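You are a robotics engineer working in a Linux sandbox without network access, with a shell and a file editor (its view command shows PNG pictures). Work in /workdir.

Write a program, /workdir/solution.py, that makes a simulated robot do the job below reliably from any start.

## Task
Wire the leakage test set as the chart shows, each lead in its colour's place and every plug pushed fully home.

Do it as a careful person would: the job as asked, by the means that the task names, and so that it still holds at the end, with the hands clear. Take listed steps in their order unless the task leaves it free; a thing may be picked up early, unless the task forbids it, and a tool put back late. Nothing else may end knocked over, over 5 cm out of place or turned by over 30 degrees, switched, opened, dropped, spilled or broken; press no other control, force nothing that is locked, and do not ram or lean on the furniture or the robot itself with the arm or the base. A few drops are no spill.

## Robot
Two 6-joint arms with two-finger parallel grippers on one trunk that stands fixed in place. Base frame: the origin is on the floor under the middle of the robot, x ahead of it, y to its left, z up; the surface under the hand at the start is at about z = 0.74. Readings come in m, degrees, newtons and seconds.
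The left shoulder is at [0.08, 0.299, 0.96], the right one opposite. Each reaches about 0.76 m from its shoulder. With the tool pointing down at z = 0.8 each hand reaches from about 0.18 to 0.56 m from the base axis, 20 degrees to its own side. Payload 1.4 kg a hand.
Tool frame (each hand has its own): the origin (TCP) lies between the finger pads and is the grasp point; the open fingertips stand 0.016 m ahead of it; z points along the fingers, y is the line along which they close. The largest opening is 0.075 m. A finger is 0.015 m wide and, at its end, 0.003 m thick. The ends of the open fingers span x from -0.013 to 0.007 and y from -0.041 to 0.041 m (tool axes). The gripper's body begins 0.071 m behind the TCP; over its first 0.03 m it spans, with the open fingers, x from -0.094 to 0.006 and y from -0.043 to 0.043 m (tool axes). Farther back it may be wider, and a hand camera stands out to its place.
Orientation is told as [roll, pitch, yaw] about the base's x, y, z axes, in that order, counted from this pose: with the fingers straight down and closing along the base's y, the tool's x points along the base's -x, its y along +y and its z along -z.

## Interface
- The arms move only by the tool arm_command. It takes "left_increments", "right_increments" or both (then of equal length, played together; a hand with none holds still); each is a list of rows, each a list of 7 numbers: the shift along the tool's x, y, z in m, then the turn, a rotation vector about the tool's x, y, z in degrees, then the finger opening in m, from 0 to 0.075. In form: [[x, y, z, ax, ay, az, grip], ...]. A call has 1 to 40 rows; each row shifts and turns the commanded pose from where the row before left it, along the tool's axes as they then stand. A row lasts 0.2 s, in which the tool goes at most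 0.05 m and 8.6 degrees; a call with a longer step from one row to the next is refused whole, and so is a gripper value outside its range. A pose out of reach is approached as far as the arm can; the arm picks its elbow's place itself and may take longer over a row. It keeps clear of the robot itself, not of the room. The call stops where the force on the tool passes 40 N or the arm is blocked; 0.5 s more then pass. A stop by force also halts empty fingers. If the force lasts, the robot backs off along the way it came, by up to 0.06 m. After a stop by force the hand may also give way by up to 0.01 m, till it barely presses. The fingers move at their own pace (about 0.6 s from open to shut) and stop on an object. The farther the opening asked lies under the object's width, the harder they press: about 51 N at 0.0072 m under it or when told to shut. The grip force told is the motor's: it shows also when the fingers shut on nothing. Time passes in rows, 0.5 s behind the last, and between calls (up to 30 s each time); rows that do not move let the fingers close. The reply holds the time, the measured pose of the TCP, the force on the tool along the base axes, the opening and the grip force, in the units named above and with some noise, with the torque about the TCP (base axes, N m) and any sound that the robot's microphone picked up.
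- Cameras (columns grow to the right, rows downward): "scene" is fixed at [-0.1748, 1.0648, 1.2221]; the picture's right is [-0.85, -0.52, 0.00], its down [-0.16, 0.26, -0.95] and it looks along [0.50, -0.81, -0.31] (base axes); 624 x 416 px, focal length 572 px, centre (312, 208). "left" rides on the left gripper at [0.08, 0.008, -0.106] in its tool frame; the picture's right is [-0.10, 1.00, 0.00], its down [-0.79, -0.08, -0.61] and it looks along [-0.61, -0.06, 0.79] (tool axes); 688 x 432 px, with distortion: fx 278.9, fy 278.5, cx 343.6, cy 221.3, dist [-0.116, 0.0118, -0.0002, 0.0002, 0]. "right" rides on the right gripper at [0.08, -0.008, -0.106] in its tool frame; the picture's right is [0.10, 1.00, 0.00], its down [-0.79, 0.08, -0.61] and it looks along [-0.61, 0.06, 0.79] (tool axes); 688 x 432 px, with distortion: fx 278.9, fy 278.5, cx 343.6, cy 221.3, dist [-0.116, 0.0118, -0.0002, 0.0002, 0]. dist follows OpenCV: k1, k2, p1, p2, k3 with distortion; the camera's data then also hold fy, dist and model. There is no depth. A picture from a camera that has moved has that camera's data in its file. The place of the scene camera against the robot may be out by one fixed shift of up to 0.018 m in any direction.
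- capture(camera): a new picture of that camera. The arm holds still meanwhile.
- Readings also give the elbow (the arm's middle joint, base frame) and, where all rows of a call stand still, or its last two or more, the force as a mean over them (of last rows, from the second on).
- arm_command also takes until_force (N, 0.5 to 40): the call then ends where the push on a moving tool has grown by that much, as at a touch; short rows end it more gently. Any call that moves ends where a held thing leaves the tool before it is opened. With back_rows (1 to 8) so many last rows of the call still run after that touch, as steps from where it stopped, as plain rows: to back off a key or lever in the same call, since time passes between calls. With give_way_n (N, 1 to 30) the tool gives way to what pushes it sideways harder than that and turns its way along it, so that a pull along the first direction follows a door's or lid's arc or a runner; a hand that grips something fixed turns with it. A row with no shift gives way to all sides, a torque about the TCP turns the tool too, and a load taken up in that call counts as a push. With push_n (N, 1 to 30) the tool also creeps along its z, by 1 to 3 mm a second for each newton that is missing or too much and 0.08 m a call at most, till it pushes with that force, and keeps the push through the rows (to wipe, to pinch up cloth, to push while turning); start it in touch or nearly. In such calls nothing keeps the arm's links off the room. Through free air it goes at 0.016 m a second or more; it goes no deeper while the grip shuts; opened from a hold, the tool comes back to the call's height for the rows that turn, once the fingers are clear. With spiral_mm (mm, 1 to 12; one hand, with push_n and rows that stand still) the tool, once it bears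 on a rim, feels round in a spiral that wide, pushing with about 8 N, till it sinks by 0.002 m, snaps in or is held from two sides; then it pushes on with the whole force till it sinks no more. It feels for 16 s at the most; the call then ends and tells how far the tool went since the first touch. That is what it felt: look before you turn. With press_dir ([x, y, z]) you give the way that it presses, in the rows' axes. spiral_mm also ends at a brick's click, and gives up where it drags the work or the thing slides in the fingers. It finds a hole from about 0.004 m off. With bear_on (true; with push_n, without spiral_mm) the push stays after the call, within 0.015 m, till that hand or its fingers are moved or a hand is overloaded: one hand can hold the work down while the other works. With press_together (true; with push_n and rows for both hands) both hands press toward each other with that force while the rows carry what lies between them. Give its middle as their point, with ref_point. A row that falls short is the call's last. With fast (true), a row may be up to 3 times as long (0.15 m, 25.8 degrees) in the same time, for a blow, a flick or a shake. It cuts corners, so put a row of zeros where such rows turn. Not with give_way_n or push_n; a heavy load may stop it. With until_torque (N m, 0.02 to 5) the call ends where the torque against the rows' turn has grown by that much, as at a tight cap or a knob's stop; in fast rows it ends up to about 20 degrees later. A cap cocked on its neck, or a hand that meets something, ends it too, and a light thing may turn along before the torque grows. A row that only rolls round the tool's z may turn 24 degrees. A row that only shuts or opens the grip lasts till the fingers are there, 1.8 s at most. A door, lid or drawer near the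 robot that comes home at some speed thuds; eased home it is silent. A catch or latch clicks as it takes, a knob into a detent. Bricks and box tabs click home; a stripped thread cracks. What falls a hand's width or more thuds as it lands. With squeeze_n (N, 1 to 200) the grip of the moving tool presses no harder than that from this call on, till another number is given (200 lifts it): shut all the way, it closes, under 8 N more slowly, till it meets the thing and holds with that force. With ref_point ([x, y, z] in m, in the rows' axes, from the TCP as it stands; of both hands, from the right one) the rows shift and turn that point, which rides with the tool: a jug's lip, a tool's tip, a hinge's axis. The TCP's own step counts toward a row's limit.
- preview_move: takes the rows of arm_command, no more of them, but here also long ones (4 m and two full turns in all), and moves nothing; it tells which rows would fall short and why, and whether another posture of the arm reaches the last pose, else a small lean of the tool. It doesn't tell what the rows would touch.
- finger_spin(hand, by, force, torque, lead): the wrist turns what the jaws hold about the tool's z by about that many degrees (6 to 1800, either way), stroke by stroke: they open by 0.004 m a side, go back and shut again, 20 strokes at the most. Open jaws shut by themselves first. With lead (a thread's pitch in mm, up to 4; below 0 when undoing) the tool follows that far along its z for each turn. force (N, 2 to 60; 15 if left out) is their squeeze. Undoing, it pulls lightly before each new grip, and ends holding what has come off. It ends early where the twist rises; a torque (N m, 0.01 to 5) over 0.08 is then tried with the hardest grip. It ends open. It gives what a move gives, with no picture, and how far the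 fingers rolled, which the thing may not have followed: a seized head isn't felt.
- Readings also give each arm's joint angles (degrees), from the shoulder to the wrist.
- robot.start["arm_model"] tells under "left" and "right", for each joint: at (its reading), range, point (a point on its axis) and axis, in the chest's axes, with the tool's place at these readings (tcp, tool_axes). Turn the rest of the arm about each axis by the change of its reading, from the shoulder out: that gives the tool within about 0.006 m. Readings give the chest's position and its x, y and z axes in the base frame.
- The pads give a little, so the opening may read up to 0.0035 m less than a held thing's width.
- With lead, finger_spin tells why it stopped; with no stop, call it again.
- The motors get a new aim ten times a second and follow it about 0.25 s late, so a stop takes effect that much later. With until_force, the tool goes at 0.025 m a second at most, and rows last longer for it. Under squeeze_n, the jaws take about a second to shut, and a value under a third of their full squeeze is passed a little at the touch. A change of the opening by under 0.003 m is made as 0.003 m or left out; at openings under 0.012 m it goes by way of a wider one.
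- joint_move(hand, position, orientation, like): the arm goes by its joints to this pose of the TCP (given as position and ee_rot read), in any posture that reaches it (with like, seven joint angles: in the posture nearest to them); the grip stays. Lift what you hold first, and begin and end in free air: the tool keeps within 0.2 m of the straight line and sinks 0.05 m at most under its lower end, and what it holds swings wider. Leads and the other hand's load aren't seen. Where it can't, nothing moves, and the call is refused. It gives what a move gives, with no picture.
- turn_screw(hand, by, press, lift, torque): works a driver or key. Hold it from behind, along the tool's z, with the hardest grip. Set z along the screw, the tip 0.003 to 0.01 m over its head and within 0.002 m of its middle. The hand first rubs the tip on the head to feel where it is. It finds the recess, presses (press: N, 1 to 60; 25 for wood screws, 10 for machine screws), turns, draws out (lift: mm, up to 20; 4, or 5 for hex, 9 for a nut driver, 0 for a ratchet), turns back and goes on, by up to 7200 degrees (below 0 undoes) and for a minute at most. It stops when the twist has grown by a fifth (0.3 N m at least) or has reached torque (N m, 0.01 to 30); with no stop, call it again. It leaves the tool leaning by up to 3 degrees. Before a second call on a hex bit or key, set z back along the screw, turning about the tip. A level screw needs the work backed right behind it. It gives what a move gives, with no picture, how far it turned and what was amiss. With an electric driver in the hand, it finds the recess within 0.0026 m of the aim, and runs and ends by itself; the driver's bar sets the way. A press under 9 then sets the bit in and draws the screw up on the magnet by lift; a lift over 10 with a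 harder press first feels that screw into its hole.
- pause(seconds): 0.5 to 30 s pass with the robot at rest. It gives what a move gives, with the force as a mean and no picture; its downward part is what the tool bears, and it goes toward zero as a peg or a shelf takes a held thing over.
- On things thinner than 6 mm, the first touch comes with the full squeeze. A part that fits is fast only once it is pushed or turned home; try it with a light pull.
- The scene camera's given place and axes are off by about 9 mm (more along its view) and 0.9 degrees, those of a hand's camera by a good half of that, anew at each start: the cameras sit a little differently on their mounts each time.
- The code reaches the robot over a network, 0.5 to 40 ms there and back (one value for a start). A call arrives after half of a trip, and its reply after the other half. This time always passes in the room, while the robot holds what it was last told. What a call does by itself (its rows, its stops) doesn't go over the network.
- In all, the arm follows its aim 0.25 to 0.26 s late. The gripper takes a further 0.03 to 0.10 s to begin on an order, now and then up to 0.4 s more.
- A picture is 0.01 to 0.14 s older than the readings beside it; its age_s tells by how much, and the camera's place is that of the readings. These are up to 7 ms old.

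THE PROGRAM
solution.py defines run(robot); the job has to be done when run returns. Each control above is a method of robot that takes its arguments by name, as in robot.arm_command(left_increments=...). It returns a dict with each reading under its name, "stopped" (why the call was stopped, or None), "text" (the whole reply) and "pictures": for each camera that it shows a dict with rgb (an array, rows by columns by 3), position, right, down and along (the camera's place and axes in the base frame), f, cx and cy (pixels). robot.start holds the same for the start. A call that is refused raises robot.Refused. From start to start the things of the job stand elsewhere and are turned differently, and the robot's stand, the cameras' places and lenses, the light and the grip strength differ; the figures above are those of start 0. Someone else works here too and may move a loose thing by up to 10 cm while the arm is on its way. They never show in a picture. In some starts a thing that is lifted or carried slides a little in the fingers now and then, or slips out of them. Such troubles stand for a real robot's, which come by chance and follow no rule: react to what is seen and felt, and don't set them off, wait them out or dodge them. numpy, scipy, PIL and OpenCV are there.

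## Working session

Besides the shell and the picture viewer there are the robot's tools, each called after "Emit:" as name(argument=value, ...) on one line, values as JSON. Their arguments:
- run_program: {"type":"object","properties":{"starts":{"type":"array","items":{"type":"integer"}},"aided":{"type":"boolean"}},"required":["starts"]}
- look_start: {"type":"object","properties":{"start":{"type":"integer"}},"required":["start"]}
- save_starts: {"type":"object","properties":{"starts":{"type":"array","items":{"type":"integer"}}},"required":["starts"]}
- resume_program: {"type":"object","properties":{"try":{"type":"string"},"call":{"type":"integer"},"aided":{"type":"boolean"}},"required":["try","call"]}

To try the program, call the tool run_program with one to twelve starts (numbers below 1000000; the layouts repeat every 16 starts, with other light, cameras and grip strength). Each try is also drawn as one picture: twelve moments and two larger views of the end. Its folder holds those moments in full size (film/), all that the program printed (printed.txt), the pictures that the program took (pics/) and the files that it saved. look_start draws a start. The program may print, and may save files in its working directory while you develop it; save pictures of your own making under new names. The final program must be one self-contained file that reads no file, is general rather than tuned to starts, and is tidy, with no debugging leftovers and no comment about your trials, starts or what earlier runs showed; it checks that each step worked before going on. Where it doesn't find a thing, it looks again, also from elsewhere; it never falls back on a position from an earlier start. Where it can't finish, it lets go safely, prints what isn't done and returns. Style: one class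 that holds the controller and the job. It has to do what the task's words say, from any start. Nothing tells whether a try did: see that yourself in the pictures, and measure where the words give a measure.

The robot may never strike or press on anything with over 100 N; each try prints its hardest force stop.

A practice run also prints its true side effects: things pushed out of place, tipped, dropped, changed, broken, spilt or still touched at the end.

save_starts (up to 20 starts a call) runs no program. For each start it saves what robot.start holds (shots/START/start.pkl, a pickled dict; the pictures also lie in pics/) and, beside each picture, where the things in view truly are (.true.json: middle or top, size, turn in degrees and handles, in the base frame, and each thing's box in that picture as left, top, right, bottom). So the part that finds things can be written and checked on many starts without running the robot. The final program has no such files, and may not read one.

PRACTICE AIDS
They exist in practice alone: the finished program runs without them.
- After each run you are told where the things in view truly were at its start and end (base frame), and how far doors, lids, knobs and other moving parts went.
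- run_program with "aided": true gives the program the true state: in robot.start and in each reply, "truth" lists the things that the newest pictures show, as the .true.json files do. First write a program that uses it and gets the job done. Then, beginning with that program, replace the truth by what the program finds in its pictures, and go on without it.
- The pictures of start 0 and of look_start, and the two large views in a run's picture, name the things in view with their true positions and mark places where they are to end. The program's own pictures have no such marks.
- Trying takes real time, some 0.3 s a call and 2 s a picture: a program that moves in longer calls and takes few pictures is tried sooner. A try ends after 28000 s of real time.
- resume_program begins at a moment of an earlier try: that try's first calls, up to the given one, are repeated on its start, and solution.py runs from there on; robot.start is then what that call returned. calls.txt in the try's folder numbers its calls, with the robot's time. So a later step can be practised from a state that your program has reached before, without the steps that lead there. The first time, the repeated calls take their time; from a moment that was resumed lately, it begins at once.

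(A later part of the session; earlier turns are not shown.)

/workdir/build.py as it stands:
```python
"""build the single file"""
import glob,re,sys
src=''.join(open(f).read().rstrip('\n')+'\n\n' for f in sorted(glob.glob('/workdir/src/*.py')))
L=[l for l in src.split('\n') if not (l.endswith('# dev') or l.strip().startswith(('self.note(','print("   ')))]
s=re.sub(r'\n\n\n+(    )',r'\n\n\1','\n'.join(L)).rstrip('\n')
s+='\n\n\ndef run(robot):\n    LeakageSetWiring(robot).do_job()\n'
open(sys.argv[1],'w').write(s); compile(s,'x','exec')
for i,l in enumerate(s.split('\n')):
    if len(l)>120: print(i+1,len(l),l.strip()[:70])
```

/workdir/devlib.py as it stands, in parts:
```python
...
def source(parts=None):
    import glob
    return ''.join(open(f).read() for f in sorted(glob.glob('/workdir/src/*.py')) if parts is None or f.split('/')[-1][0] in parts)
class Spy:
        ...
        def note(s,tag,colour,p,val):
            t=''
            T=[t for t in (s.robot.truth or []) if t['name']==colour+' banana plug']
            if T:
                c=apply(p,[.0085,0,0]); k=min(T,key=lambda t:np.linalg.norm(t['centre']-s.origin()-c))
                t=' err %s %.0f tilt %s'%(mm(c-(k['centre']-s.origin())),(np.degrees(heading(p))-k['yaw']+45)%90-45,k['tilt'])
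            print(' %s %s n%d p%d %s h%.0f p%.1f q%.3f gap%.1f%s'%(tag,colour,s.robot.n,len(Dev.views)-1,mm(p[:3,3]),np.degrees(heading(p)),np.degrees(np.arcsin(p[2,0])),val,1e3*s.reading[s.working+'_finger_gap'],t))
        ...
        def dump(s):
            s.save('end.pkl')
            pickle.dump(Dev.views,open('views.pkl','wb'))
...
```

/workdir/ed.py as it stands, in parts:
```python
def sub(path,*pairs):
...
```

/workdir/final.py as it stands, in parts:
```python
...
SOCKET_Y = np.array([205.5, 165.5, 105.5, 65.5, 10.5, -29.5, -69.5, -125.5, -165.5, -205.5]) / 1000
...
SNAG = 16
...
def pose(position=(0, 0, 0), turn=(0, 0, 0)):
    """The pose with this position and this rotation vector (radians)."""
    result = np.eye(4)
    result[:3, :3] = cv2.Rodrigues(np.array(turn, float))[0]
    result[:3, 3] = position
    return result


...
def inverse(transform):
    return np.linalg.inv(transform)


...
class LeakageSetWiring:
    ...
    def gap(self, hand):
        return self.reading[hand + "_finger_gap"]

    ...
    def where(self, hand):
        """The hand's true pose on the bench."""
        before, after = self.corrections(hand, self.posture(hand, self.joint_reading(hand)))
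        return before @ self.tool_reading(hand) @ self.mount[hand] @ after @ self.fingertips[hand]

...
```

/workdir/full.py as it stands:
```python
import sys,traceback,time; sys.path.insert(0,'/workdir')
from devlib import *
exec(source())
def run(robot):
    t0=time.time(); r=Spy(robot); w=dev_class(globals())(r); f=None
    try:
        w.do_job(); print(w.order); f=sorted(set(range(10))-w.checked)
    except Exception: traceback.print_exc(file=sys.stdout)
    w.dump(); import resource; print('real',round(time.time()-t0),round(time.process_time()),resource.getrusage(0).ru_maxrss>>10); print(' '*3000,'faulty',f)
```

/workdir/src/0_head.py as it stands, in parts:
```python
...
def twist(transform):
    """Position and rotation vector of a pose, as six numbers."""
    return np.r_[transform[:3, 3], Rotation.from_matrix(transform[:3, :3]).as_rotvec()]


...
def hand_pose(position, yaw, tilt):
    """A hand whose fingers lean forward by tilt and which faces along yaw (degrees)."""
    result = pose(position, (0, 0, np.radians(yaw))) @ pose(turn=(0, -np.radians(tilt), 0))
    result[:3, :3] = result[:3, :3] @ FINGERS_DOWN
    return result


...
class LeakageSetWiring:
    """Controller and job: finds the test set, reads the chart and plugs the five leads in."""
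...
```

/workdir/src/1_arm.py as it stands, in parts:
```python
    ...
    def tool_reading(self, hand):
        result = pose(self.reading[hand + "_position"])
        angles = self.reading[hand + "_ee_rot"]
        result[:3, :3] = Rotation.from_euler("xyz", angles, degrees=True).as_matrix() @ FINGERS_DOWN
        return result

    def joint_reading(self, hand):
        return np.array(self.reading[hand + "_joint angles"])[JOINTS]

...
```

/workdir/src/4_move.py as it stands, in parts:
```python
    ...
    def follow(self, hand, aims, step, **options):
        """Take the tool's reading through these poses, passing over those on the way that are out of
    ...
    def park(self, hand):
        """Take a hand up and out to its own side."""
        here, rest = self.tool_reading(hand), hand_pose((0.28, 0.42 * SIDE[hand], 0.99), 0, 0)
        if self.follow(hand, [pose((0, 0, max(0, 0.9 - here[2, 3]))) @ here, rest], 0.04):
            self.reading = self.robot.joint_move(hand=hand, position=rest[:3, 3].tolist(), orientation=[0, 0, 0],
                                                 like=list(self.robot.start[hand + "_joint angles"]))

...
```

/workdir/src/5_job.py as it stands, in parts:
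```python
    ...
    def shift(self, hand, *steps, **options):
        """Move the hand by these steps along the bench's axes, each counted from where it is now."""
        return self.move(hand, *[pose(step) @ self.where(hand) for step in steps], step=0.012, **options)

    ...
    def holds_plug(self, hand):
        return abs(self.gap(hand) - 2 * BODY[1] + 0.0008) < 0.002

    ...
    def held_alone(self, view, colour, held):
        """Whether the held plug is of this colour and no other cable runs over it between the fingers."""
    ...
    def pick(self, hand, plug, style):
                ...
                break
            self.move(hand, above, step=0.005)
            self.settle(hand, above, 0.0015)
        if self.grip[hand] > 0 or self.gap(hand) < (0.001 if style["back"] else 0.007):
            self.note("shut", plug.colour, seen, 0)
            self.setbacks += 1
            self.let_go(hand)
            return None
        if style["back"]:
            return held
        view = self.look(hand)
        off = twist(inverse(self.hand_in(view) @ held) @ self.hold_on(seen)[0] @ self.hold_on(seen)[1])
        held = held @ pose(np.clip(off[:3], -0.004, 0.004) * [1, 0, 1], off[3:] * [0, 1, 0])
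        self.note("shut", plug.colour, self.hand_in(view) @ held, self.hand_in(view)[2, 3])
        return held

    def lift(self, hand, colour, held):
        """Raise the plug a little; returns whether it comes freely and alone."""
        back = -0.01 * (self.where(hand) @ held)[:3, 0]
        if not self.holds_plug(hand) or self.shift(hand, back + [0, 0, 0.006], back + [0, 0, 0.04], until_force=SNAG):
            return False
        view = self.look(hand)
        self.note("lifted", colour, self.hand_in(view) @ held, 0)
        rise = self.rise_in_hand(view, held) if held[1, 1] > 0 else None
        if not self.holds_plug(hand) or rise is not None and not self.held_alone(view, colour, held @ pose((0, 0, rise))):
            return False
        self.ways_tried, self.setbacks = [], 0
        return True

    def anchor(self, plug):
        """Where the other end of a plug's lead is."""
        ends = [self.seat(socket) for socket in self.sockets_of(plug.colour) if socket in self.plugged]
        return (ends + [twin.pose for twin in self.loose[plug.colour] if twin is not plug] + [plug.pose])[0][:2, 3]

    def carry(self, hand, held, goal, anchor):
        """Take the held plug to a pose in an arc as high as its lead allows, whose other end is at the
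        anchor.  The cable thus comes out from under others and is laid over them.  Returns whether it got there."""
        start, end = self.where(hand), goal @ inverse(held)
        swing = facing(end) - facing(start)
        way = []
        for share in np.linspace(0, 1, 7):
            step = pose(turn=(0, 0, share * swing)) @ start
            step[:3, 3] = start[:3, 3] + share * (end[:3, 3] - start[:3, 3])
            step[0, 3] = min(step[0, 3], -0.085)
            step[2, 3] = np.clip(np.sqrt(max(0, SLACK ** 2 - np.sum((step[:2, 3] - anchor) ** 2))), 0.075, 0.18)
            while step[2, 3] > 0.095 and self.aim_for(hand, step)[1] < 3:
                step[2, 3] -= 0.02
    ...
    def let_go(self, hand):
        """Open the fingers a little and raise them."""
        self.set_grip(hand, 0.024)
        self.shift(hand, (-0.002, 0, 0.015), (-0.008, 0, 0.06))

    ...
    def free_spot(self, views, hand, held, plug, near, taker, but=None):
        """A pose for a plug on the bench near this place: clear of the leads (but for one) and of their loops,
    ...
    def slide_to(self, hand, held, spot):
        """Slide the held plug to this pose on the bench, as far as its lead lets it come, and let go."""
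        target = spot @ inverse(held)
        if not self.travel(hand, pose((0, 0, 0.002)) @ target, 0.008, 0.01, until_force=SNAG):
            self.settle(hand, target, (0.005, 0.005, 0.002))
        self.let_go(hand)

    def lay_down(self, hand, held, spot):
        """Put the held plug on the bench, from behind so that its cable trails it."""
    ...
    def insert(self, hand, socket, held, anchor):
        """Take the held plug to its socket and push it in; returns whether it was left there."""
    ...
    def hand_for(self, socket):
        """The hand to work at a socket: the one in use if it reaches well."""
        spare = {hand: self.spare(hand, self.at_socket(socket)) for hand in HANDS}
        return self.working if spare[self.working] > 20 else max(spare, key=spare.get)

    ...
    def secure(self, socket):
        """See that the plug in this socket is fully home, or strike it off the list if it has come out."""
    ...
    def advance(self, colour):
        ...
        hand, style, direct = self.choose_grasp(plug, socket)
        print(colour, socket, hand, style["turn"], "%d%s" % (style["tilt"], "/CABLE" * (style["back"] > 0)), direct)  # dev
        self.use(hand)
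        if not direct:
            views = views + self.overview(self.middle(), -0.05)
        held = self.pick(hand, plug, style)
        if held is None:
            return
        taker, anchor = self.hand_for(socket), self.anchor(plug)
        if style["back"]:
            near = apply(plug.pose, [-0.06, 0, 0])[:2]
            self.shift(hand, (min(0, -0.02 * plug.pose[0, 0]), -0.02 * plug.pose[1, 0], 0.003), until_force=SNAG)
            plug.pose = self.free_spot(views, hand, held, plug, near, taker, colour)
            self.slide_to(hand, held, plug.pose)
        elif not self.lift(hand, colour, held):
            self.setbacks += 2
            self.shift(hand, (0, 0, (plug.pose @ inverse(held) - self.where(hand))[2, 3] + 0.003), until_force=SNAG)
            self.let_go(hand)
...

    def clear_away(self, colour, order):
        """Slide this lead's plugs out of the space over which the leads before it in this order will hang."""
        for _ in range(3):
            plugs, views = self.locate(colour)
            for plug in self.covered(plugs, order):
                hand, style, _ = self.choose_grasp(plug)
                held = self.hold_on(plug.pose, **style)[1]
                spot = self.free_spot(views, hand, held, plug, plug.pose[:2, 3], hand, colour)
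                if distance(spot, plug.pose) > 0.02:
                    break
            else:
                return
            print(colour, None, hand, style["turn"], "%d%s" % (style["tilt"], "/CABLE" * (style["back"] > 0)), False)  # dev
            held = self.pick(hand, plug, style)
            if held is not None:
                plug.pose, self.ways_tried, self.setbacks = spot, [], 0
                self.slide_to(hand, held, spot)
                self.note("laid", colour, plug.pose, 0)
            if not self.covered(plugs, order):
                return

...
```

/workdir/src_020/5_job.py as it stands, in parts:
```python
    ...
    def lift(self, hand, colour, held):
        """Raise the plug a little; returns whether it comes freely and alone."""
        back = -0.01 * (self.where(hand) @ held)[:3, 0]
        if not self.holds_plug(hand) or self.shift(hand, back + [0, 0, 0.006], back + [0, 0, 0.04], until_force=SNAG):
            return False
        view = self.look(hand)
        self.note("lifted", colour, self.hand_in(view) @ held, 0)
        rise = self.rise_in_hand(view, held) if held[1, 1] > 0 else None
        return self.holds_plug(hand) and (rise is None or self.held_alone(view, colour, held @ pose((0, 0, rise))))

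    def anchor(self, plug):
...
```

```bash
cd /workdir; export OMP_NUM_THREADS=1; cat > e1.py <<'E'
from ed import sub
sub('src/5_job.py',
('''        if not self.holds_plug(hand) or rise is not None and not self.held_alone(view, colour, held @ pose((0, 0, rise))):
            return False
        self.ways_tried, self.setbacks = [], 0
        return True
''','''        return self.holds_plug(hand) and (rise is None or self.held_alone(view, colour, held @ pose((0, 0, rise))))
'''),
(('''        taker, anchor = self.hand_for(socket), self.anchor(plug)
''','''    def clear_away'''),'''        if style["back"]:
            self.draw_out(views, hand, held, plug, socket)
        elif self.lift(hand, colour, held):
            self.ways_tried, self.setbacks = [], 0
            self.deliver(views, hand, held, plug, socket, direct)
        else:
            self.setbacks += 2
            if self.gap(hand) > 0.007:
                self.shift(hand, (0, 0, (plug.pose @ inverse(held) - self.where(hand))[2, 3] + 0.003), until_force=SNAG)
            self.let_go(hand)
        if socket not in self.plugged:  # dev
            self.note("laid", colour, plug.pose, 0)

    def draw_out(self, views, hand, held, plug, socket):
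        """Pull a plug backward into the open by its cable."""
        back = -plug.pose[:2, 0]
        self.shift(hand, (0.02 * min(0, back[0]), 0.02 * back[1], 0.003), until_force=SNAG)
        near = plug.pose[:2, 3] + 0.06 * back
        plug.pose = self.free_spot(views, hand, held, plug, near, self.hand_for(socket), plug.colour)
        self.slide_to(hand, held, plug.pose)

    def deliver(self, views, hand, held, plug, socket, direct):
        """Put the lifted plug into its socket or, failing that, down where it can be taken well."""
        anchor = self.anchor(plug)
        if direct and self.insert(hand, socket, held, anchor):
            self.plugged[socket] = plug.colour
            self.loose[plug.colour] = [twin for twin in self.loose[plug.colour] if twin is not plug]
            self.let_go(hand)
            self.secure(socket)
        elif self.gap(hand) > 0.007:
            plug.pose = self.free_spot(views, hand, held, plug, (-0.12, SOCKET_Y[socket]), self.hand_for(socket))
            if not direct:
                self.carry(hand, held, pose((0, 0, 0.03)) @ plug.pose, anchor)
            self.lay_down(hand, held, plug.pose)
        else:
            self.let_go(hand)

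'''))
E
python3 e1.py; python3 build.py final.py; python3 chk.py final.py; cat dev.py; ls runs/020_start14/*.pkl | tr '\n' ' '; cp full.py solution.py
```

```text
missing attrs [] unused methods ['do_job']
unused globals ['run']
long lines 0 total 1524
import numpy as np, pickle, os, time
from scipy.spatial.transform import Rotation as Rot
R0=np.diag([-1.,1,-1])
def rot(e): return Rot.from_euler('xyz',e,degrees=True).as_matrix()@R0
def ori(yaw,tilt,roll=0): return rot([roll,-tilt,yaw])
class C:
    def __init__(s,robot,verbose=False):
        s.r=robot; s.last=robot.start; s.log=[]; s.verbose=verbose
        s.cmd={h:s.pose(h) for h in('left','right')}; s.grip={h:s.last[h+'_finger_gap'] for h in('left','right')}
    def pose(s,h): return np.array(s.last[h+'_position']),rot(s.last[h+'_ee_rot'])
    def move(s,h,p,R,grip=None,step=.03,still=0,**kw):
        p0,Ra=s.cmd[h]; p=np.array(p,float)
        if grip is not None: s.grip[h]=grip
        rv=Rot.from_matrix(Ra.T@R).as_rotvec()
        n=int(max(1,np.ceil(np.linalg.norm(p-p0)/step),np.ceil(np.degrees(np.linalg.norm(rv))/7)))
        rows=[];Rc=Ra
        for i in range(n):
            rows.append([*(Rc.T@(p-p0)/n),*np.degrees(rv/n),s.grip[h]]); Rc=Rc@Rot.from_rotvec(rv/n).as_matrix()
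        rows+=[[0]*6+[s.grip[h]]]*still
        s.last=s.r.arm_command(**{h+'_increments':[[float(v) for v in r] for r in rows]},**kw); s.cmd[h]=(p,R)
        q,Q=s.pose(h)
        if s.verbose or s.last['stopped']: print(h,'cmd',p.round(4),'err',((q-p)*1000).round(1),np.degrees(Rot.from_matrix(Q@R.T).as_rotvec()).round(1),'F',s.last[h+'_ft_force'],'gap',s.last[h+'_finger_gap'],s.last['stopped'],'t',s.last['clock'])
    def cap(s,h):
        o=s.r.capture(camera=h); s.log.append(dict(cam=h,pic=o['pictures'][h],truth=o.get('truth'),read={k:v for k,v in s.last.items() if k not in('pictures','truth','arm_model')})); return o
    def save(s): pickle.dump(s.log,open('log.pkl','wb'))
runs/020_start14/end.pkl runs/020_start14/state134.pkl runs/020_start14/state175.pkl runs/020_start14/state213.pkl runs/020_start14/state256.pkl runs/020_start14/state293.pkl runs/020_start14/state334.pkl runs/020_start14/state346.pkl runs/020_start14/state365.pkl runs/020_start14/state380.pkl runs/020_start14/state411.pkl runs/020_start14/state437.pkl runs/020_start14/state476.pkl runs/020_start14/state514.pkl runs/020_start14/state53.pkl runs/020_start14/state549.pkl runs/020_start14/state579.pkl runs/020_start14/state631.pkl runs/020_start14/state670.pkl runs/020_start14/state692.pkl runs/020_start14/state719.pkl runs/020_start14/state73.pkl runs/020_start14/state776.pkl runs/020_start14/state92.pkl runs/020_start14/views.pkl 
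```

Emit:
run_program(starts=[30,46,35,28,22,29], aided=true)

```text
start 30: the program ran to its end; ended at 1159 s after 663 calls; force stops 0; side effects: none; picture: runs/021_start30/film.png
truly, at the start (base frame, m): blue test lead middle [0.367, 0.197, 0.743]; blue banana plug middle [0.484, 0.222, 0.747], turned -89.0 degrees; blue banana plug middle [0.485, 0.176, 0.747], turned -89.0 degrees; black test lead middle [0.281, 0.073, 0.743]; black banana plug middle [0.399, 0.095, 0.747], turned -91.0 degrees; black banana plug middle [0.398, 0.049, 0.747], turned -91.0 degrees; green test lead middle [0.357, -0.043, 0.743]; green banana plug middle [0.47, -0.003, 0.747], turned -82.0 degrees; green banana plug middle [0.477, -0.049, 0.747], turned -82.0 degrees; red test lead middle [0.286, -0.131, 0.743]; red banana plug middle [0.397, -0.081, 0.747], turned -76.0 degrees; red banana plug middle [0.403, -0.126, 0.747], turned -78.0 degrees; yellow test lead middle [0.319, -0.2, 0.744]; yellow banana plug middle [0.439, -0.2, 0.747], turned -101.0 degrees; yellow banana plug middle [0.43, -0.245, 0.747], turned -102.0 degrees; green pointer knob middle [0.36, -0.31, 0.749], turned -75.0 degrees
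truly, at the end (base frame, m): blue test lead middle [0.44, -0.141, 0.776]; blue banana plug middle [0.532, -0.228, 0.78], turned -91.0 degrees; blue banana plug middle [0.532, -0.052, 0.78], turned -90.0 degrees; black test lead middle [0.427, 0.085, 0.753]; black banana plug middle [0.532, 0.183, 0.78], turned -90.0 degrees; black banana plug middle [0.532, -0.012, 0.78], turned -90.0 degrees; green test lead middle [0.422, -0.129, 0.758]; green banana plug middle [0.532, -0.092, 0.78], turned 81.0 degrees; green banana plug middle [0.533, -0.148, 0.78], turned -90.0 degrees; red test lead middle [0.435, 0.073, 0.758]; red banana plug middle [0.532, 0.143, 0.78], turned -90.0 degrees; red banana plug middle [0.532, 0.083, 0.78], turned -92.0 degrees; yellow test lead middle [0.444, -0.056, 0.761]; yellow banana plug middle [0.532, 0.043, 0.78], turned -90.0 degrees; yellow banana plug middle [0.532, -0.188, 0.78], turned -90.0 degrees; yellow switch deck middle [0.357, -0.369, 0.767], turned -110.0 degrees
                                                                                                                                                                                                                                                                                                                                                                                                                                                                                                                                                                                                                                                                                                                                                                                                                                                                                                                                                                                                                                                                                                                                                                                                                                                                                                                                                                                                                            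                                                                                                                                                                                                                                                                                                                                                                                                                                                                                                                                                                                                                                                                                                                                                                                                                                                                                                                                                                                                                                                                                                                                                              faulty []

start 46: the program ran to its end; ended at 1234 s after 750 calls; force stops 1, the hardest at 40 N; side effects: none; picture: runs/021_start46/film.png
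truly, at the start (base frame, m): blue test lead middle [0.367, 0.197, 0.743]; blue banana plug middle [0.484, 0.222, 0.747], turned -89.0 degrees; blue banana plug middle [0.485, 0.176, 0.747], turned -89.0 degrees; black test lead middle [0.281, 0.073, 0.743]; black banana plug middle [0.399, 0.095, 0.747], turned -91.0 degrees; black banana plug middle [0.398, 0.049, 0.747], turned -91.0 degrees; green test lead middle [0.357, -0.044, 0.743]; green banana plug middle [0.47, -0.004, 0.747], turned -82.0 degrees; green banana plug middle [0.477, -0.049, 0.747], turned -82.0 degrees; red test lead middle [0.286, -0.131, 0.743]; red banana plug middle [0.397, -0.081, 0.747], turned -76.0 degrees; red banana plug middle [0.403, -0.126, 0.747], turned -78.0 degrees; yellow test lead middle [0.319, -0.2, 0.744]; yellow banana plug middle [0.439, -0.2, 0.747], turned -101.0 degrees; yellow banana plug middle [0.43, -0.245, 0.747], turned -102.0 degrees; green pointer knob middle [0.36, -0.31, 0.749], turned -75.0 degrees
truly, at the end (base frame, m): blue test lead middle [0.442, -0.139, 0.77]; blue banana plug middle [0.532, -0.228, 0.78], turned -91.0 degrees; blue banana plug middle [0.532, -0.052, 0.78], turned -90.0 degrees; black test lead middle [0.426, 0.079, 0.759]; black banana plug middle [0.532, 0.183, 0.78], turned -90.0 degrees; black banana plug middle [0.532, -0.012, 0.78], turned -90.0 degrees; green test lead middle [0.425, -0.104, 0.77]; green banana plug middle [0.532, -0.092, 0.78], turned -90.0 degrees; green banana plug middle [0.532, -0.148, 0.78], turned -90.0 degrees; red test lead middle [0.459, 0.051, 0.778]; red banana plug middle [0.532, 0.143, 0.78], turned -90.0 degrees; red banana plug middle [0.532, 0.083, 0.78], turned -87.0 degrees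; yellow test lead middle [0.476, -0.055, 0.782]; yellow banana plug middle [0.532, -0.188, 0.78], turned 90.0 degrees; yellow banana plug middle [0.532, 0.043, 0.78], turned 101.0 degrees; yellow switch deck middle [0.357, -0.369, 0.767], turned -110.0 degrees
                                                                                                                                                                                                                                                                                                                                                                                                                                                                                                                                                                                                                                                                                                                                                                                                                                                                                                                                                                                                                                                                                                                                                                                                                                                                                                                                                                                                                                                                                                                                                                                                                                                                                                                                                                                                                                                                                                                                                                                                                                                                                                                                                                                                                          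                                                                                                                                                                                                                                                                                                                                                                faulty []

start 35: the program ran to its end; ended at 1359 s after 972 calls; force stops 0; side effects: none; picture: runs/021_start35/film.png
truly, at the start (base frame, m): blue test lead middle [0.308, 0.147, 0.743]; blue banana plug middle [0.421, 0.189, 0.747], turned -81.0 degrees; blue banana plug middle [0.427, 0.144, 0.747], turned -83.0 degrees; black test lead middle [0.304, 0.079, 0.744]; black banana plug middle [0.422, 0.1, 0.747], turned -89.0 degrees; black banana plug middle [0.422, 0.053, 0.747], turned -95.0 degrees; green test lead middle [0.362, -0.049, 0.743]; green banana plug middle [0.472, 0.0, 0.747], turned -77.0 degrees; green banana plug middle [0.482, -0.045, 0.747], turned -77.0 degrees; red test lead middle [0.325, -0.145, 0.743]; red banana plug middle [0.432, -0.09, 0.747], turned -74.0 degrees; red banana plug middle [0.444, -0.134, 0.747], turned -74.0 degrees; yellow test lead middle [0.319, -0.206, 0.744]; yellow banana plug middle [0.44, -0.211, 0.747], turned -102.0 degrees; yellow banana plug middle [0.427, -0.256, 0.747], turned -103.0 degrees; green pointer knob middle [0.36, -0.31, 0.749], turned -75.0 degrees
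truly, at the end (base frame, m): blue test lead middle [0.393, 0.024, 0.754]; blue banana plug middle [0.426, 0.192, 0.749], turned -26.0 degrees; blue banana plug middle [0.532, -0.052, 0.78], turned -90.0 degrees; black test lead middle [0.425, 0.086, 0.756]; black banana plug middle [0.532, 0.183, 0.78], turned -89.0 degrees; black banana plug middle [0.532, -0.012, 0.78], turned -91.0 degrees; green test lead middle [0.417, -0.127, 0.759]; green banana plug middle [0.532, -0.092, 0.78], turned -90.0 degrees; green banana plug middle [0.532, -0.148, 0.78], turned -90.0 degrees; red test lead middle [0.417, 0.116, 0.758]; red banana plug middle [0.532, 0.143, 0.78], turned -90.0 degrees; red banana plug middle [0.532, 0.083, 0.78], turned -90.0 degrees; yellow test lead middle [0.429, -0.072, 0.763]; yellow banana plug middle [0.532, 0.043, 0.78], turned -90.0 degrees; yellow banana plug middle [0.532, -0.188, 0.78], turned -90.0 degrees
                                                                                                                                                                                                                                                                                                                                                                                                                                                                                                                                                                                                                                                                                                                                                                                                                                                                                                                                                                                                                                                                                                                                                                                                                                                                                                                                                                                                                                                                                                    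                                                                                                                                                                                                                                                                                                                                                                                                                                                                                                                                                                                                                                                                                                                                                                                                                                                                                                                                                                                                                                                                                    faulty None

start 28: the program ran to its end; ended at 884 s after 546 calls; force stops 1, the hardest at 40 N; side effects: none; picture: runs/021_start28/film.png
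truly, at the start (base frame, m): blue test lead middle [0.258, 0.302, 0.743]; blue banana plug middle [0.376, 0.328, 0.747], turned -89.0 degrees; blue banana plug middle [0.377, 0.282, 0.747], turned -89.0 degrees; black test lead middle [0.302, 0.186, 0.743]; black banana plug middle [0.422, 0.192, 0.747], turned -98.0 degrees; black banana plug middle [0.415, 0.147, 0.747], turned -98.0 degrees; green test lead middle [0.32, 0.026, 0.743]; green banana plug middle [0.414, 0.1, 0.747], turned -63.0 degrees; green banana plug middle [0.435, 0.059, 0.747], turned -63.0 degrees; red test lead middle [0.265, -0.03, 0.744]; red banana plug middle [0.382, -0.003, 0.747], turned -88.0 degrees; red banana plug middle [0.383, -0.05, 0.747], turned -89.0 degrees; yellow test lead middle [0.29, -0.121, 0.743]; yellow banana plug middle [0.409, -0.111, 0.747], turned -96.0 degrees; yellow banana plug middle [0.404, -0.157, 0.747], turned -96.0 degrees; green pointer knob middle [0.31, -0.21, 0.749], turned -75.0 degrees
truly, at the end (base frame, m): blue test lead middle [0.392, -0.042, 0.77]; blue banana plug middle [0.482, -0.128, 0.78], turned -91.0 degrees; blue banana plug middle [0.482, 0.048, 0.78], turned -90.0 degrees; black test lead middle [0.375, 0.185, 0.76]; black banana plug middle [0.482, 0.283, 0.78], turned -90.0 degrees; black banana plug middle [0.482, 0.088, 0.78], turned -90.0 degrees; green test lead middle [0.367, -0.024, 0.758]; green banana plug middle [0.482, 0.008, 0.78], turned -90.0 degrees; green banana plug middle [0.482, -0.048, 0.78], turned -90.0 degrees; red test lead middle [0.367, 0.216, 0.76]; red banana plug middle [0.482, 0.243, 0.78], turned -90.0 degrees; red banana plug middle [0.482, 0.183, 0.78], turned -90.0 degrees; yellow test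 lead middle [0.379, 0.03, 0.765]; yellow banana plug middle [0.482, 0.143, 0.78], turned -90.0 degrees; yellow banana plug middle [0.482, -0.088, 0.78], turned -90.0 degrees; dial panel middle [0.33, -0.438, 0.768], turned -90.0 degrees
                                                                                                                                                                                                                                                                                                                                                                                                                                                                                                                                                                                                                                                                                                                                                                                                                                                                                                                                                                                                                                                                                                                                                                                                                                                                                                                                                                                                                                                                                                                                                                                                                                                                                                                                                                                                                                                                                                                                                                                                                                                                                                                                                                                                                                                  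                                                                                                                                                                                                                                                                                                                                        faulty []

start 22: the program ran to its end; ended at 1158 s after 679 calls; force stops 0; side effects: none; picture: runs/021_start22/film.png
truly, at the start (base frame, m): blue test lead middle [0.349, 0.205, 0.744]; blue banana plug middle [0.451, 0.27, 0.747], turned -66.0 degrees; blue banana plug middle [0.468, 0.227, 0.747], turned -71.0 degrees; black test lead middle [0.375, 0.146, 0.743]; black banana plug middle [0.491, 0.178, 0.747], turned -83.0 degrees; black banana plug middle [0.493, 0.132, 0.747], turned -86.0 degrees; green test lead middle [0.313, 0.013, 0.743]; green banana plug middle [0.417, 0.072, 0.747], turned -72.0 degrees; green banana plug middle [0.432, 0.028, 0.747], turned -72.0 degrees; red test lead middle [0.307, -0.102, 0.743]; red banana plug middle [0.417, -0.054, 0.747], turned -77.0 degrees; red banana plug middle [0.427, -0.099, 0.747], turned -77.0 degrees; yellow test lead middle [0.369, -0.203, 0.743]; yellow banana plug middle [0.481, -0.158, 0.747], turned -78.0 degrees; yellow banana plug middle [0.49, -0.203, 0.747], turned -79.0 degrees; dial panel middle [0.38, -0.488, 0.768], turned -90.0 degrees
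truly, at the end (base frame, m): blue test lead middle [0.442, -0.092, 0.768]; blue banana plug middle [0.532, -0.178, 0.78], turned -90.0 degrees; blue banana plug middle [0.532, -0.002, 0.78], turned -90.0 degrees; black test lead middle [0.425, 0.135, 0.758]; black banana plug middle [0.532, 0.233, 0.78], turned -90.0 degrees; black banana plug middle [0.532, 0.038, 0.78], turned -90.0 degrees; green test lead middle [0.421, -0.069, 0.761]; green banana plug middle [0.532, -0.042, 0.78], turned -89.0 degrees; green banana plug middle [0.532, -0.098, 0.78], turned -90.0 degrees; red test lead middle [0.417, 0.168, 0.761]; red banana plug middle [0.532, 0.193, 0.78], turned -90.0 degrees; red banana plug middle [0.532, 0.133, 0.78], turned -90.0 degrees; yellow test lead middle [0.431, -0.02, 0.758]; yellow banana plug middle [0.532, 0.093, 0.78], turned -90.0 degrees; yellow banana plug middle [0.532, -0.138, 0.78], turned -90.0 degrees; dial panel middle [0.38, -0.488, 0.768], turned -90.0 degrees
                                                                                                                                                                                                                                                                                                                                                                                                                                                                                                                                                                                                                                                                                                                                                                                                                                                                                                                                                                                                                                                                                                                                                                                                                                                                                                                                                                                                                                      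                                                                                                                                                                                                                                                                                                                                                                                                                                                                                                                                                                                                                                                                                                                                                                                                                                                                                                                                                                                                                                                                                                                                                    faulty []

start 29: the program ran to its end; ended at 916 s after 532 calls; force stops 0; side effects: none; picture: runs/021_start29/film.png
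truly, at the start (base frame, m): blue test lead middle [0.241, 0.244, 0.743]; blue banana plug middle [0.36, 0.264, 0.747], turned -92.0 degrees; blue banana plug middle [0.358, 0.218, 0.747], turned -92.0 degrees; black test lead middle [0.289, 0.085, 0.743]; black banana plug middle [0.382, 0.16, 0.747], turned -63.0 degrees; black banana plug middle [0.404, 0.12, 0.747], turned -62.0 degrees; green test lead middle [0.245, 0.053, 0.744]; green banana plug middle [0.365, 0.061, 0.747], turned -90.0 degrees; green banana plug middle [0.36, 0.016, 0.747], turned -99.0 degrees; red test lead middle [0.299, -0.129, 0.748]; red banana plug middle [0.394, -0.055, 0.747], turned -62.0 degrees; red banana plug middle [0.415, -0.096, 0.747], turned -62.0 degrees; yellow test lead middle [0.239, -0.138, 0.743]; yellow banana plug middle [0.359, -0.144, 0.747], turned -104.0 degrees; yellow banana plug middle [0.348, -0.189, 0.747], turned -104.0 degrees; green pointer knob middle [0.31, -0.26, 0.749], turned -75.0 degrees
truly, at the end (base frame, m): blue test lead middle [0.392, -0.093, 0.77]; blue banana plug middle [0.482, -0.178, 0.78], turned -90.0 degrees; blue banana plug middle [0.482, -0.002, 0.78], turned -90.0 degrees; black test lead middle [0.375, 0.134, 0.759]; black banana plug middle [0.482, 0.233, 0.78], turned -90.0 degrees; black banana plug middle [0.482, 0.038, 0.78], turned -90.0 degrees; green test lead middle [0.367, -0.075, 0.758]; green banana plug middle [0.482, -0.042, 0.78], turned -90.0 degrees; green banana plug middle [0.483, -0.098, 0.78], turned -90.0 degrees; red test lead middle [0.366, 0.168, 0.763]; red banana plug middle [0.482, 0.193, 0.78], turned -90.0 degrees; red banana plug middle [0.482, 0.133, 0.78], turned -90.0 degrees;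 yellow test lead middle [0.379, -0.021, 0.765]; yellow banana plug middle [0.482, 0.093, 0.78], turned -90.0 degrees; yellow banana plug middle [0.482, -0.138, 0.78], turned -90.0 degrees; dial panel middle [0.33, -0.488, 0.768], turned -90.0 degrees
                                                                                                                                                                                                                                                                                                                                                                                                                                                                                                                                                                                                                                                                                                                                                                                                                                                                                                                                                                                                                                                                                                                                                                                                                                                                                                                                                                                                                                                                                                                                                                                                                                                                                                                                                                                                                                                                                                                                                                                                                                                                                                                                                                                                                                    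                                                                                                                                                                                                                                                                                                                                                      faulty []
```

```bash
cd /workdir; python3 sm.py 021 | grep -v "^real\|^\['\|^faulty \[\]" | grep -v "^[a-z]* [0-9] [lr] t0/28 n[0-9]* p[0-9]* h[-0-9]* q[0-9.]* |[-0-9 ]* F1[68]/[0-9]* d[0-9.]*$" | cut -c1-240
```

```text
== 021_start22
blue None l t0/28 VIA n62 p27 h19 q1.00 laid[-119.3 210. 7. ]
green None l t0/28 VIA n82 p32 h18 q1.00 laid[-159.3 30. 7. ]
red 2 l t0/28 n236 p74 h-70 q1.00 HID0.09/0.14/0.83 SL1.0/0.38 laid[-68.5 -30. 7. ]
red 2 l t0/28 n266 p83 h-34 q0.98 tilt83 SL-2.8/0.38 STOP279(nged by as much as was asked) laid[-118.5 -50. 7. ]
red 2 l t0/28 n289 p90 h-56 q1.00 SL-2.3/0.17 SL-3.0/0.32 laid[-68.5 -30. 7. ]
red 2 l t0/28 n319 p99 h-36 q0.99 tilt85 SL-1.8/0.19 |-1 1 -0 F16/7 d16.5
yellow 3 r t0/28 VIA n447 p133 h11 q1.00 laid[-128.7 -10. 7. ]
blue 5 l t0/28 n555 p159 h17 q1.00 SL0.5/0.26 |-1 1 1 F18/8 d19.3
blue 9 l t0/28 VIA n613 p172 h51 q1.00 ERR[-2.0, -1.1, 3.0] tilt85 SHORT623 laid[-118.7 -200. 7. ]
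blue 9 r t0/28 n640 p178 h-59 q0.97 tilt84 |-0 0 -0 F18/8 d17.8 OUT4:0.56/-1.8
== 021_start28
green None l t0/28 VIA n60 p27 h27 q1.00 STOP77(ool passed its limit at 40 N) laid[-119.9 10. 7. ]
black 4 l t0/28 n126 p41 h-46 q0.75 SL0.5/0.24 |0 1 -0 F16/7 d18.8
yellow 8 r t0/28 n367 p102 h-61 q1.00 |0 1 -1 F12/5 d2.1 NOSNAP |0 0 -1 F18/8 d19.5
blue 9 l t0/28 VIA n481 p130 h55 q1.00 ERR[-1.5, -0.4, 3.3] tilt87 STOP494(nged by as much as was asked) laid[-118.3 -200. 7. ]
blue 9 r t15/28 n505 p136 h-61 q1.00 tilt86 |1 1 1 F18/10 d20.4 OUT4:0.42/1.8
== 021_start29
blue None l t0/14 VIA n147 p51 h-2 q1.00 laid[-133.5 210. 7. ]
green 6 l t0/28 n283 p86 h-2 q0.73 GAP0
green 6 r t0/28 n302 p90 h59 q0.96 HID0.00/0.27/0.95 |-1 0 -0 F18/8 d18.1
yellow 8 r t15/28 n388 p111 h-73 q1.00 |1 -0 -2 F16/7 d18.9
blue 5 l t0/28 n422 p120 h-4 q1.00 ERR[-0.5, 0.4, 3.1] |-2 1 1 F16/7 d18.1
blue 9 l t0/28 VIA n466 p132 h59 q1.00 tilt84 laid[-122.4 -200. 7. ]
blue 9 r t0/28 n489 p138 h-59 q1.00 tilt85 |-0 -0 1 F18/10 d19.2 OUT4:0.58/-1.5
== 021_start30
blue None l t0/28 VIA n62 p27 h1 q1.00 laid[-118.9 210. 7. ]
green None l t0/28 VIA n81 p32 h8 q1.00 laid[-118.9 10. 7. ]
red 2 l t0/28 n218 p66 h-38 q0.74 SL2.2/-0.46 SL2.2/-0.63 SL2.5/-0.51 |-1 1 1 F18/10 d18.5
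yellow None l t0/28 VIA n269 p77 h-83 q1.00 laid[-176.8 -30. 7. ]
yellow None l t0/28 VIA n297 p82 h-67 q0.76 laid[-206.8 -140. 7. ]
yellow 8 l t0/28 VIA n449 p119 h-97 q0.88 tilt74 SHORT461 SHORT462 SHORT463 SHORT464 laid[-117.3 -170. 7. ] SHORT471
yellow 8 r t0/28 n480 p125 h-62 q1.00 tilt84 |-0 0 -0 F18/10 d18.2
blue 5 l t0/28 n520 p134 h4 q1.00 SL4.0/0.94 laid[-178.2 20. 7. ]
blue 5 l t0/28 n543 p141 h-48 q0.79 tilt108 |0 0 0 F18/10 d20.7
blue 9 l t0/28 VIA n593 p152 h44 q0.91 SL-3.0/-1.09 laid[-147.8 -190. 7. ] SHORT611
blue 9 r t0/28 n620 p158 h-79 q1.00 tilt87 |3 0 -0 F18/12 d19.8 OUT4:0.68/-0.9
== 021_start35
blue None l t0/28 VIA n66 p29 h7 q1.00 laid[-198.2 180. 7. ]
green None l t0/28 VIA n85 p34 h13 q1.00 laid[-118.2 10. 7. ]
black 0 l t0/28 n103 p39 h1 q0.79 SL-0.3/0.21 |1 1 0 F18/10 d18.2
blue None l t0/28 VIA n189 p60 h-23 q1.00 laid[-207.6 60. 7. ]
green 6 r t0/28 n345 p95 h24 q1.00 |-6 0 3 F12/5 d-4.4 NOSNAP SL-3.5/-0.16 SL-3.5/-0.14 SL-3.5/-0.16 SL-3.3/-0.08 |0 0 0 F18/8 d18.2
blue 9 r t0/28 SHORT515 SHORT516 n519 p137 h64 q0.97 ERR[-0.9, -2.8, 3.8] tilt80 SHORT521 SHORT522 SHORT523 SHORT525 SHORT526 SHORT527 SHORT529 SHORT530 SHORT531 SHORT533 SHORT534 SHORT535 SHORT537 SHORT538 SHORT539 GAP24 SHORT541 SHORT542 
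blue 9 r t0/28 SHORT550 SHORT551 n554 p141 h64 q0.97 ERR[-1.0, -3.4, 4.3] tilt80 SHORT556 SHORT557 SHORT558 SHORT559 SHORT560 SHORT562 SHORT563 SHORT564 SHORT566 SHORT567 SHORT568 SHORT570 SHORT571 SHORT572 SHORT574 SHORT575 SHORT576 GAP24 
blue 9 r t0/28/CABLE VIA n594 p147 h63 q0.91 tilt80 SHORT596 SHORT597 SHORT598 SHORT599 SHORT600 SHORT602 SHORT603 SHORT604 SHORT606 SHORT607 SHORT608 SHORT610 SHORT611 SHORT612 SHORT614 SHORT615 SHORT616 GAP24 SHORT618 SHORT619 SHORT620
blue 9 r t0/28 SHORT627 SHORT628 n631 p151 h64 q0.97 ERR[-1.1, -3.1, 4.2] tilt80 SHORT633 SHORT634 SHORT635 SHORT636 SHORT637 SHORT639 SHORT640 SHORT641 SHORT643 SHORT644 SHORT645 SHORT647 SHORT648 SHORT649 SHORT651 SHORT652 SHORT653 GAP24 
blue 9 r t0/28/CABLE VIA n671 p157 h63 q0.89 ERR[-1.1, -1.6, 2.7] tilt80 SHORT673 SHORT674 SHORT675 SHORT676 SHORT677 SHORT679 SHORT680 SHORT681 SHORT683 SHORT684 SHORT685 SHORT687 SHORT688 SHORT689 SHORT691 SHORT692 SHORT693 GAP24 SHORT695
blue 9 r t0/28 SHORT704 SHORT705 n708 p161 h64 q0.98 ERR[-1.0, -2.1, 3.2] tilt80 SHORT710 SHORT711 SHORT712 SHORT713 SHORT714 SHORT716 SHORT717 SHORT718 SHORT720 SHORT721 SHORT722 SHORT724 SHORT725 SHORT726 SHORT728 SHORT729 SHORT730 GAP24 
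blue 9 r t0/28/CABLE VIA n756 p171 h63 q0.89 ERR[-0.9, -1.4, 2.8] tilt80 SHORT758 SHORT759 SHORT760 SHORT761 SHORT762 SHORT764 SHORT765 SHORT766 SHORT768 SHORT769 SHORT770 SHORT772 SHORT773 SHORT774 SHORT776 SHORT777 SHORT778 GAP24 SHORT780
blue 9 r t0/28 SHORT789 SHORT790 n793 p175 h63 q0.95 ERR[-0.8, -2.5, 3.5] tilt80 SHORT795 SHORT796 SHORT797 SHORT798 SHORT799 SHORT801 SHORT802 SHORT803 SHORT805 SHORT806 SHORT807 SHORT809 SHORT810 SHORT811 SHORT813 SHORT814 SHORT815 GAP24 
blue 9 r t0/28/CABLE VIA n833 p181 h63 q0.90 tilt80 SHORT835 SHORT836 SHORT837 SHORT838 SHORT839 SHORT841 SHORT842 SHORT843 SHORT845 SHORT846 SHORT847 SHORT849 SHORT850 SHORT851 SHORT853 SHORT854 SHORT855 GAP24 SHORT857 SHORT858 SHORT859
blue 9 r t0/28 SHORT866 SHORT867 n870 p185 h65 q0.80 ERR[-1.7, -9.5, 9.6] tilt80 SHORT872 SHORT873 SHORT874 SHORT875 SHORT876 SHORT878 SHORT879 SHORT880 SHORT882 SHORT883 SHORT884 SHORT886 SHORT887 SHORT888 SHORT890 SHORT891 SHORT892 GAP24 
blue 9 r t0/28/CABLE VIA n910 p191 h63 q0.89 tilt80 SHORT912 SHORT913 SHORT914 SHORT915 SHORT916 SHORT918 SHORT919 SHORT920 SHORT922 SHORT923 SHORT924 SHORT926 SHORT927 SHORT928 SHORT930 SHORT931 SHORT932 GAP24 SHORT934 SHORT935 SHORT936
blue 9 r t0/28 SHORT943 SHORT944 n947 p195 h64 q0.94 ERR[-1.0, -3.8, 4.7] tilt80 SHORT949 SHORT950 SHORT951 SHORT952 SHORT953 SHORT955 SHORT956 SHORT957 SHORT959 SHORT960 SHORT961 SHORT963 SHORT964 SHORT965 SHORT967 SHORT968 SHORT969 GAP24 
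Traceback (most recent call last):
File "solution.py", line 7, in run
w.do_job(); print(w.order); f=sorted(set(range(10))-w.checked)
~~~~~~~~^^
File "<string>", line 1535, in do_job
File "<string>", line 1524, in wire
File "<string>", line 1491, in attempt
File "<string>", line 1486, in plug_in
File "<string>", line 1404, in advance
File "/workdir/devlib.py", line 42, in locate
if s.count>getattr(s,'limit',24): raise RuntimeError('limit')
^^^^^^^^^^^^^^^^^^^^^^^^^^^
RuntimeError: limit
faulty None
== 021_start46
blue None l t0/28 VIA n62 p27 h1 q1.00 laid[-119.2 210. 7. ]
green None l t0/28 VIA n82 p32 h8 q1.00 laid[-119.2 10. 7. ]
yellow None l t0/28 VIA n254 p77 h-82 q1.00 laid[-167.5 -170. 7. ] SHORT266 267 {'heard': 'thud'}
yellow None r t0/28 VIA n275 p82 h-47 q1.00 SHORT288 laid[-197.1 -40. 7. ]
yellow None l t0/28 VIA n298 p87 h-78 q1.00 laid[-117.4 -170. 7. ]
green 6 r t0/28 n361 p102 h31 q0.96 |0 -0 -0 F12/5 d2.0 NOSNAP |1 0 0 F12/5 d1.4 NOSNAP |0 0 -0 F12/5 d1.4 NOSNAP |0 -0 -0 F16/7 d18.6
yellow 3 r t-15/0 VIA n459 p124 h150 q0.89 ERR[1.8, 2.2, 1.7] STOP468(nged by as much as was asked) STOP477(ool passed its limit at 40 N) laid[-157.4 10. 7. ]
yellow 3 l t0/28 n487 p130 h56 q0.59 GAP18 laid[-160.3 13.2 11.5]
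yellow 3 r t0/28/CABLE VIA n510 p137 h58 q0.48 GAP0
yellow 3 l t-15/28 n530 p141 h58 q0.56 |-4 0 4 F12/5 d-3.3 NOSNAP SL-3.5/-0.28 SL-3.3/-0.42 SL-3.5/-0.43 |1 0 -0 F16/7 d19.5
yellow 8 r t30/28 n587 p154 h-100 q1.00 SL3.5/-0.50 SL3.7/-0.25 SL3.7/-0.34 SL4.0/-0.24 |-3 0 2 F16/7 d15.1
blue 9 l t0/28 VIA n669 p176 h46 q0.89 SL-3.0/-0.95 laid[-138.2 -190. 7. ] SHORT685
blue 9 r t15/28 n694 p182 h-87 q1.00 |0 1 0 F12/5 d1.5 NOSNAP |1 1 1 F19/14 d18.6
```

```bash
cd /workdir; cat > solution.py <<'E'
import sys; sys.path.insert(0,'/workdir')
from devlib import *
exec(source())
def ik(self,hand,aim):
    posture = self.posture(hand, np.array([0.0, 25.0, 100.0, 40.0, 90.0, 0.0]))
    for _ in range(40):
        miss = np.r_[aim[:3, 3] - posture.tool[:3, 3], twist(aim @ inverse(posture.tool))[3:]]
        if np.abs(miss).max() < 2e-4: return posture.joints
        jacobian = np.c_[np.cross(posture.axes, posture.tool[:3, 3] - posture.points), posture.axes].T
        step = np.degrees(np.linalg.solve(jacobian.T @ jacobian + 1e-5 * np.eye(6), jacobian.T @ miss))
        posture = self.posture(hand, posture.joints + step * min(1, 25 / np.abs(step).max()))
    return None
def run(robot):
    w=LeakageSetWiring(robot); rng=np.random.default_rng(0); out=[]
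    w.park('left'); w.follow('right',[hand_pose((.35,-.05,.9),20,20)],.04)
    while len(out)<160:
        aim=hand_pose((rng.uniform(.33,.52),rng.uniform(0,.25),rng.uniform(.755,.88)),rng.uniform(-30,75),rng.uniform(10,40))
        j=ik(w,'right',aim)
        if j is None or j[2]>60: continue
        ch=twist(inverse(w.tool_reading('right'))@aim)
        o=robot.preview_move(right_increments=[np.r_[ch[:3],np.degrees(ch[3:]),.03].tolist()])
        out.append((j,aim,o['text']))
    print({k:str(v)[:200] for k,v in o.items()})
    pickle.dump(out,open('reach.pkl','wb'))
    # really go there
    for tilt in (28,38):
        print(w.follow('right',[hand_pose((.41,.185,.85),63,tilt),hand_pose((.41,.185,.80),63,tilt)],.02),w.joint_reading('right'),ik(w,'right',hand_pose((.41,.185,.80),63,tilt)),w.reading['text'][:300])
    print(w.arm['right'])
E
```

```text
(no output)
```

Emit:
run_program(starts=[35], aided=true)

```text
start 35: the program ran to its end; ended at 20 s after 165 calls; force stops 0; side effects: none; picture: runs/022_start35/film.png
truly, at the start (base frame, m): blue test lead middle [0.308, 0.147, 0.743]; blue banana plug middle [0.421, 0.189, 0.747], turned -81.0 degrees; blue banana plug middle [0.427, 0.144, 0.747], turned -83.0 degrees; black test lead middle [0.304, 0.079, 0.744]; black banana plug middle [0.422, 0.1, 0.747], turned -89.0 degrees; black banana plug middle [0.422, 0.053, 0.747], turned -95.0 degrees; green test lead middle [0.362, -0.049, 0.743]; green banana plug middle [0.472, 0.0, 0.747], turned -77.0 degrees; green banana plug middle [0.482, -0.045, 0.747], turned -77.0 degrees; red test lead middle [0.325, -0.145, 0.743]; red banana plug middle [0.432, -0.09, 0.747], turned -74.0 degrees; red banana plug middle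 [0.444, -0.134, 0.747], turned -74.0 degrees; yellow test lead middle [0.319, -0.206, 0.744]; yellow banana plug middle [0.44, -0.211, 0.747], turned -102.0 degrees; yellow banana plug middle [0.427, -0.256, 0.747], turned -103.0 degrees; green pointer knob middle [0.36, -0.31, 0.749], turned -75.0 degrees
truly, at the end (base frame, m): blue test lead middle [0.308, 0.147, 0.743]; blue banana plug middle [0.421, 0.189, 0.747], turned -81.0 degrees; blue banana plug middle [0.427, 0.144, 0.747], turned -83.0 degrees; black test lead middle [0.304, 0.079, 0.744]; black banana plug middle [0.422, 0.1, 0.747], turned -89.0 degrees; black banana plug middle [0.422, 0.053, 0.747], turned -95.0 degrees; green test lead middle [0.362, -0.049, 0.743]; green banana plug middle [0.472, 0.0, 0.747], turned -77.0 degrees; green banana plug middle [0.482, -0.045, 0.747], turned -77.0 degrees; red test lead middle [0.325, -0.145, 0.743]; red banana plug middle [0.432, -0.09, 0.747], turned -74.0 degrees; red banana plug middle [0.444, -0.134, 0.747], turned -74.0 degrees; yellow test lead middle [0.319, -0.206, 0.744]; yellow banana plug middle [0.44, -0.211, 0.747], turned -102.0 degrees; yellow banana plug middle [0.427, -0.256, 0.747], turned -103.0 degrees
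{'stopped': 'None', 'text': 'every row is in reach', 'every row is in reach': '', 'truth': "[{'name': 'blue test lead', 'centre': [0.308, 0.147, 0.743], 'corners': [[0.242, 0.161, 0.742], [0.256, 0.105, 0.742], [0.395, 0.14, 0.747], [0.389, 0.184, 0.747]], 'top_z': 0.747}, {'name': 'blue ban", 'pictures': '{}'}
None [53.5 73.2 31.1 47.8 85.6 -8.1] [53.5944 72.9181 31.879  47.524  85.6018 -8.3213] clock: 18.2
left_position: [0.2797, 0.4198, 0.9896]
left_ee_rot: [0.5, -0.1, 0.1]
left_ft_force: [0.0, 1.0, -0.5]
left_wrist_torque: [0.05, 0.05, 0.02]
left_finger_gap: 0.0751
left_grasp_force: 0.1
left_joint angles: [-24.3, 3.5, 0.0, 98.8, 77.4, 90.4, -24.2]
left_elbow: [0.093, 0.315, 1.2231]
right
None [53.1 59.3 62.1 21.5 84.1 -8.1] [53.0917 59.0227 63.0141 20.3813 83.92   -7.8369] clock: 20.2
left_position: [0.2797, 0.4198, 0.9896]
left_ee_rot: [0.5, -0.1, 0.1]
left_ft_force: [-0.7, -0.3, -1.0]
left_wrist_torque: [0.03, -0.03, 0.02]
left_finger_gap: 0.0751
left_grasp_force: 0.2
left_joint angles: [-24.3, 3.5, 0.0, 98.8, 77.5, 90.4, -24.2]
left_elbow: [0.093, 0.315, 1.2231]
ri
{'at': [27.87, 10.28, 0.0, 91.34, 78.26, 89.71, 27.68], 'range': [[-148.0, 173.0], [-88.0, 118.0], [0.0, 0.0], [2.0, 175.0], [-88.0, 88.0], [2.0, 178.0], [-118.0, 118.0]], 'point': [[0.06, -0.3, -0.0409], [0.0777, -0.2906, 0.0], [0.0777, -0.2906, 0.0], [0.1193, -0.2686, 0.2598], [0.3422, -0.1508, 0.2692], [0.3772, -0.1323, 0.1953], [0.3423, -0.1505, 0.1599]], 'axis': [[0.0, 0.0, 1.0], [-0.4674, 0.8841, 0.0], [0.0, 0.0, 0.0], [-0.4674, 0.8841, 0.0], [-0.4674, 0.8841, 0.0], [-0.884, -0.4674, -0.0022], [-0.0005, 0.0055, -1.0]], 'slides': [False, False, False, False, False, False, False], 'tcp': [0.2982, -0.15, 0.0289], 'tool_axes': [[-1.0, -0.0033, 0.0005], [-0.0033, 1.0, 0.0056], [-0.0005, 0.0055, -1.0]]}
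```

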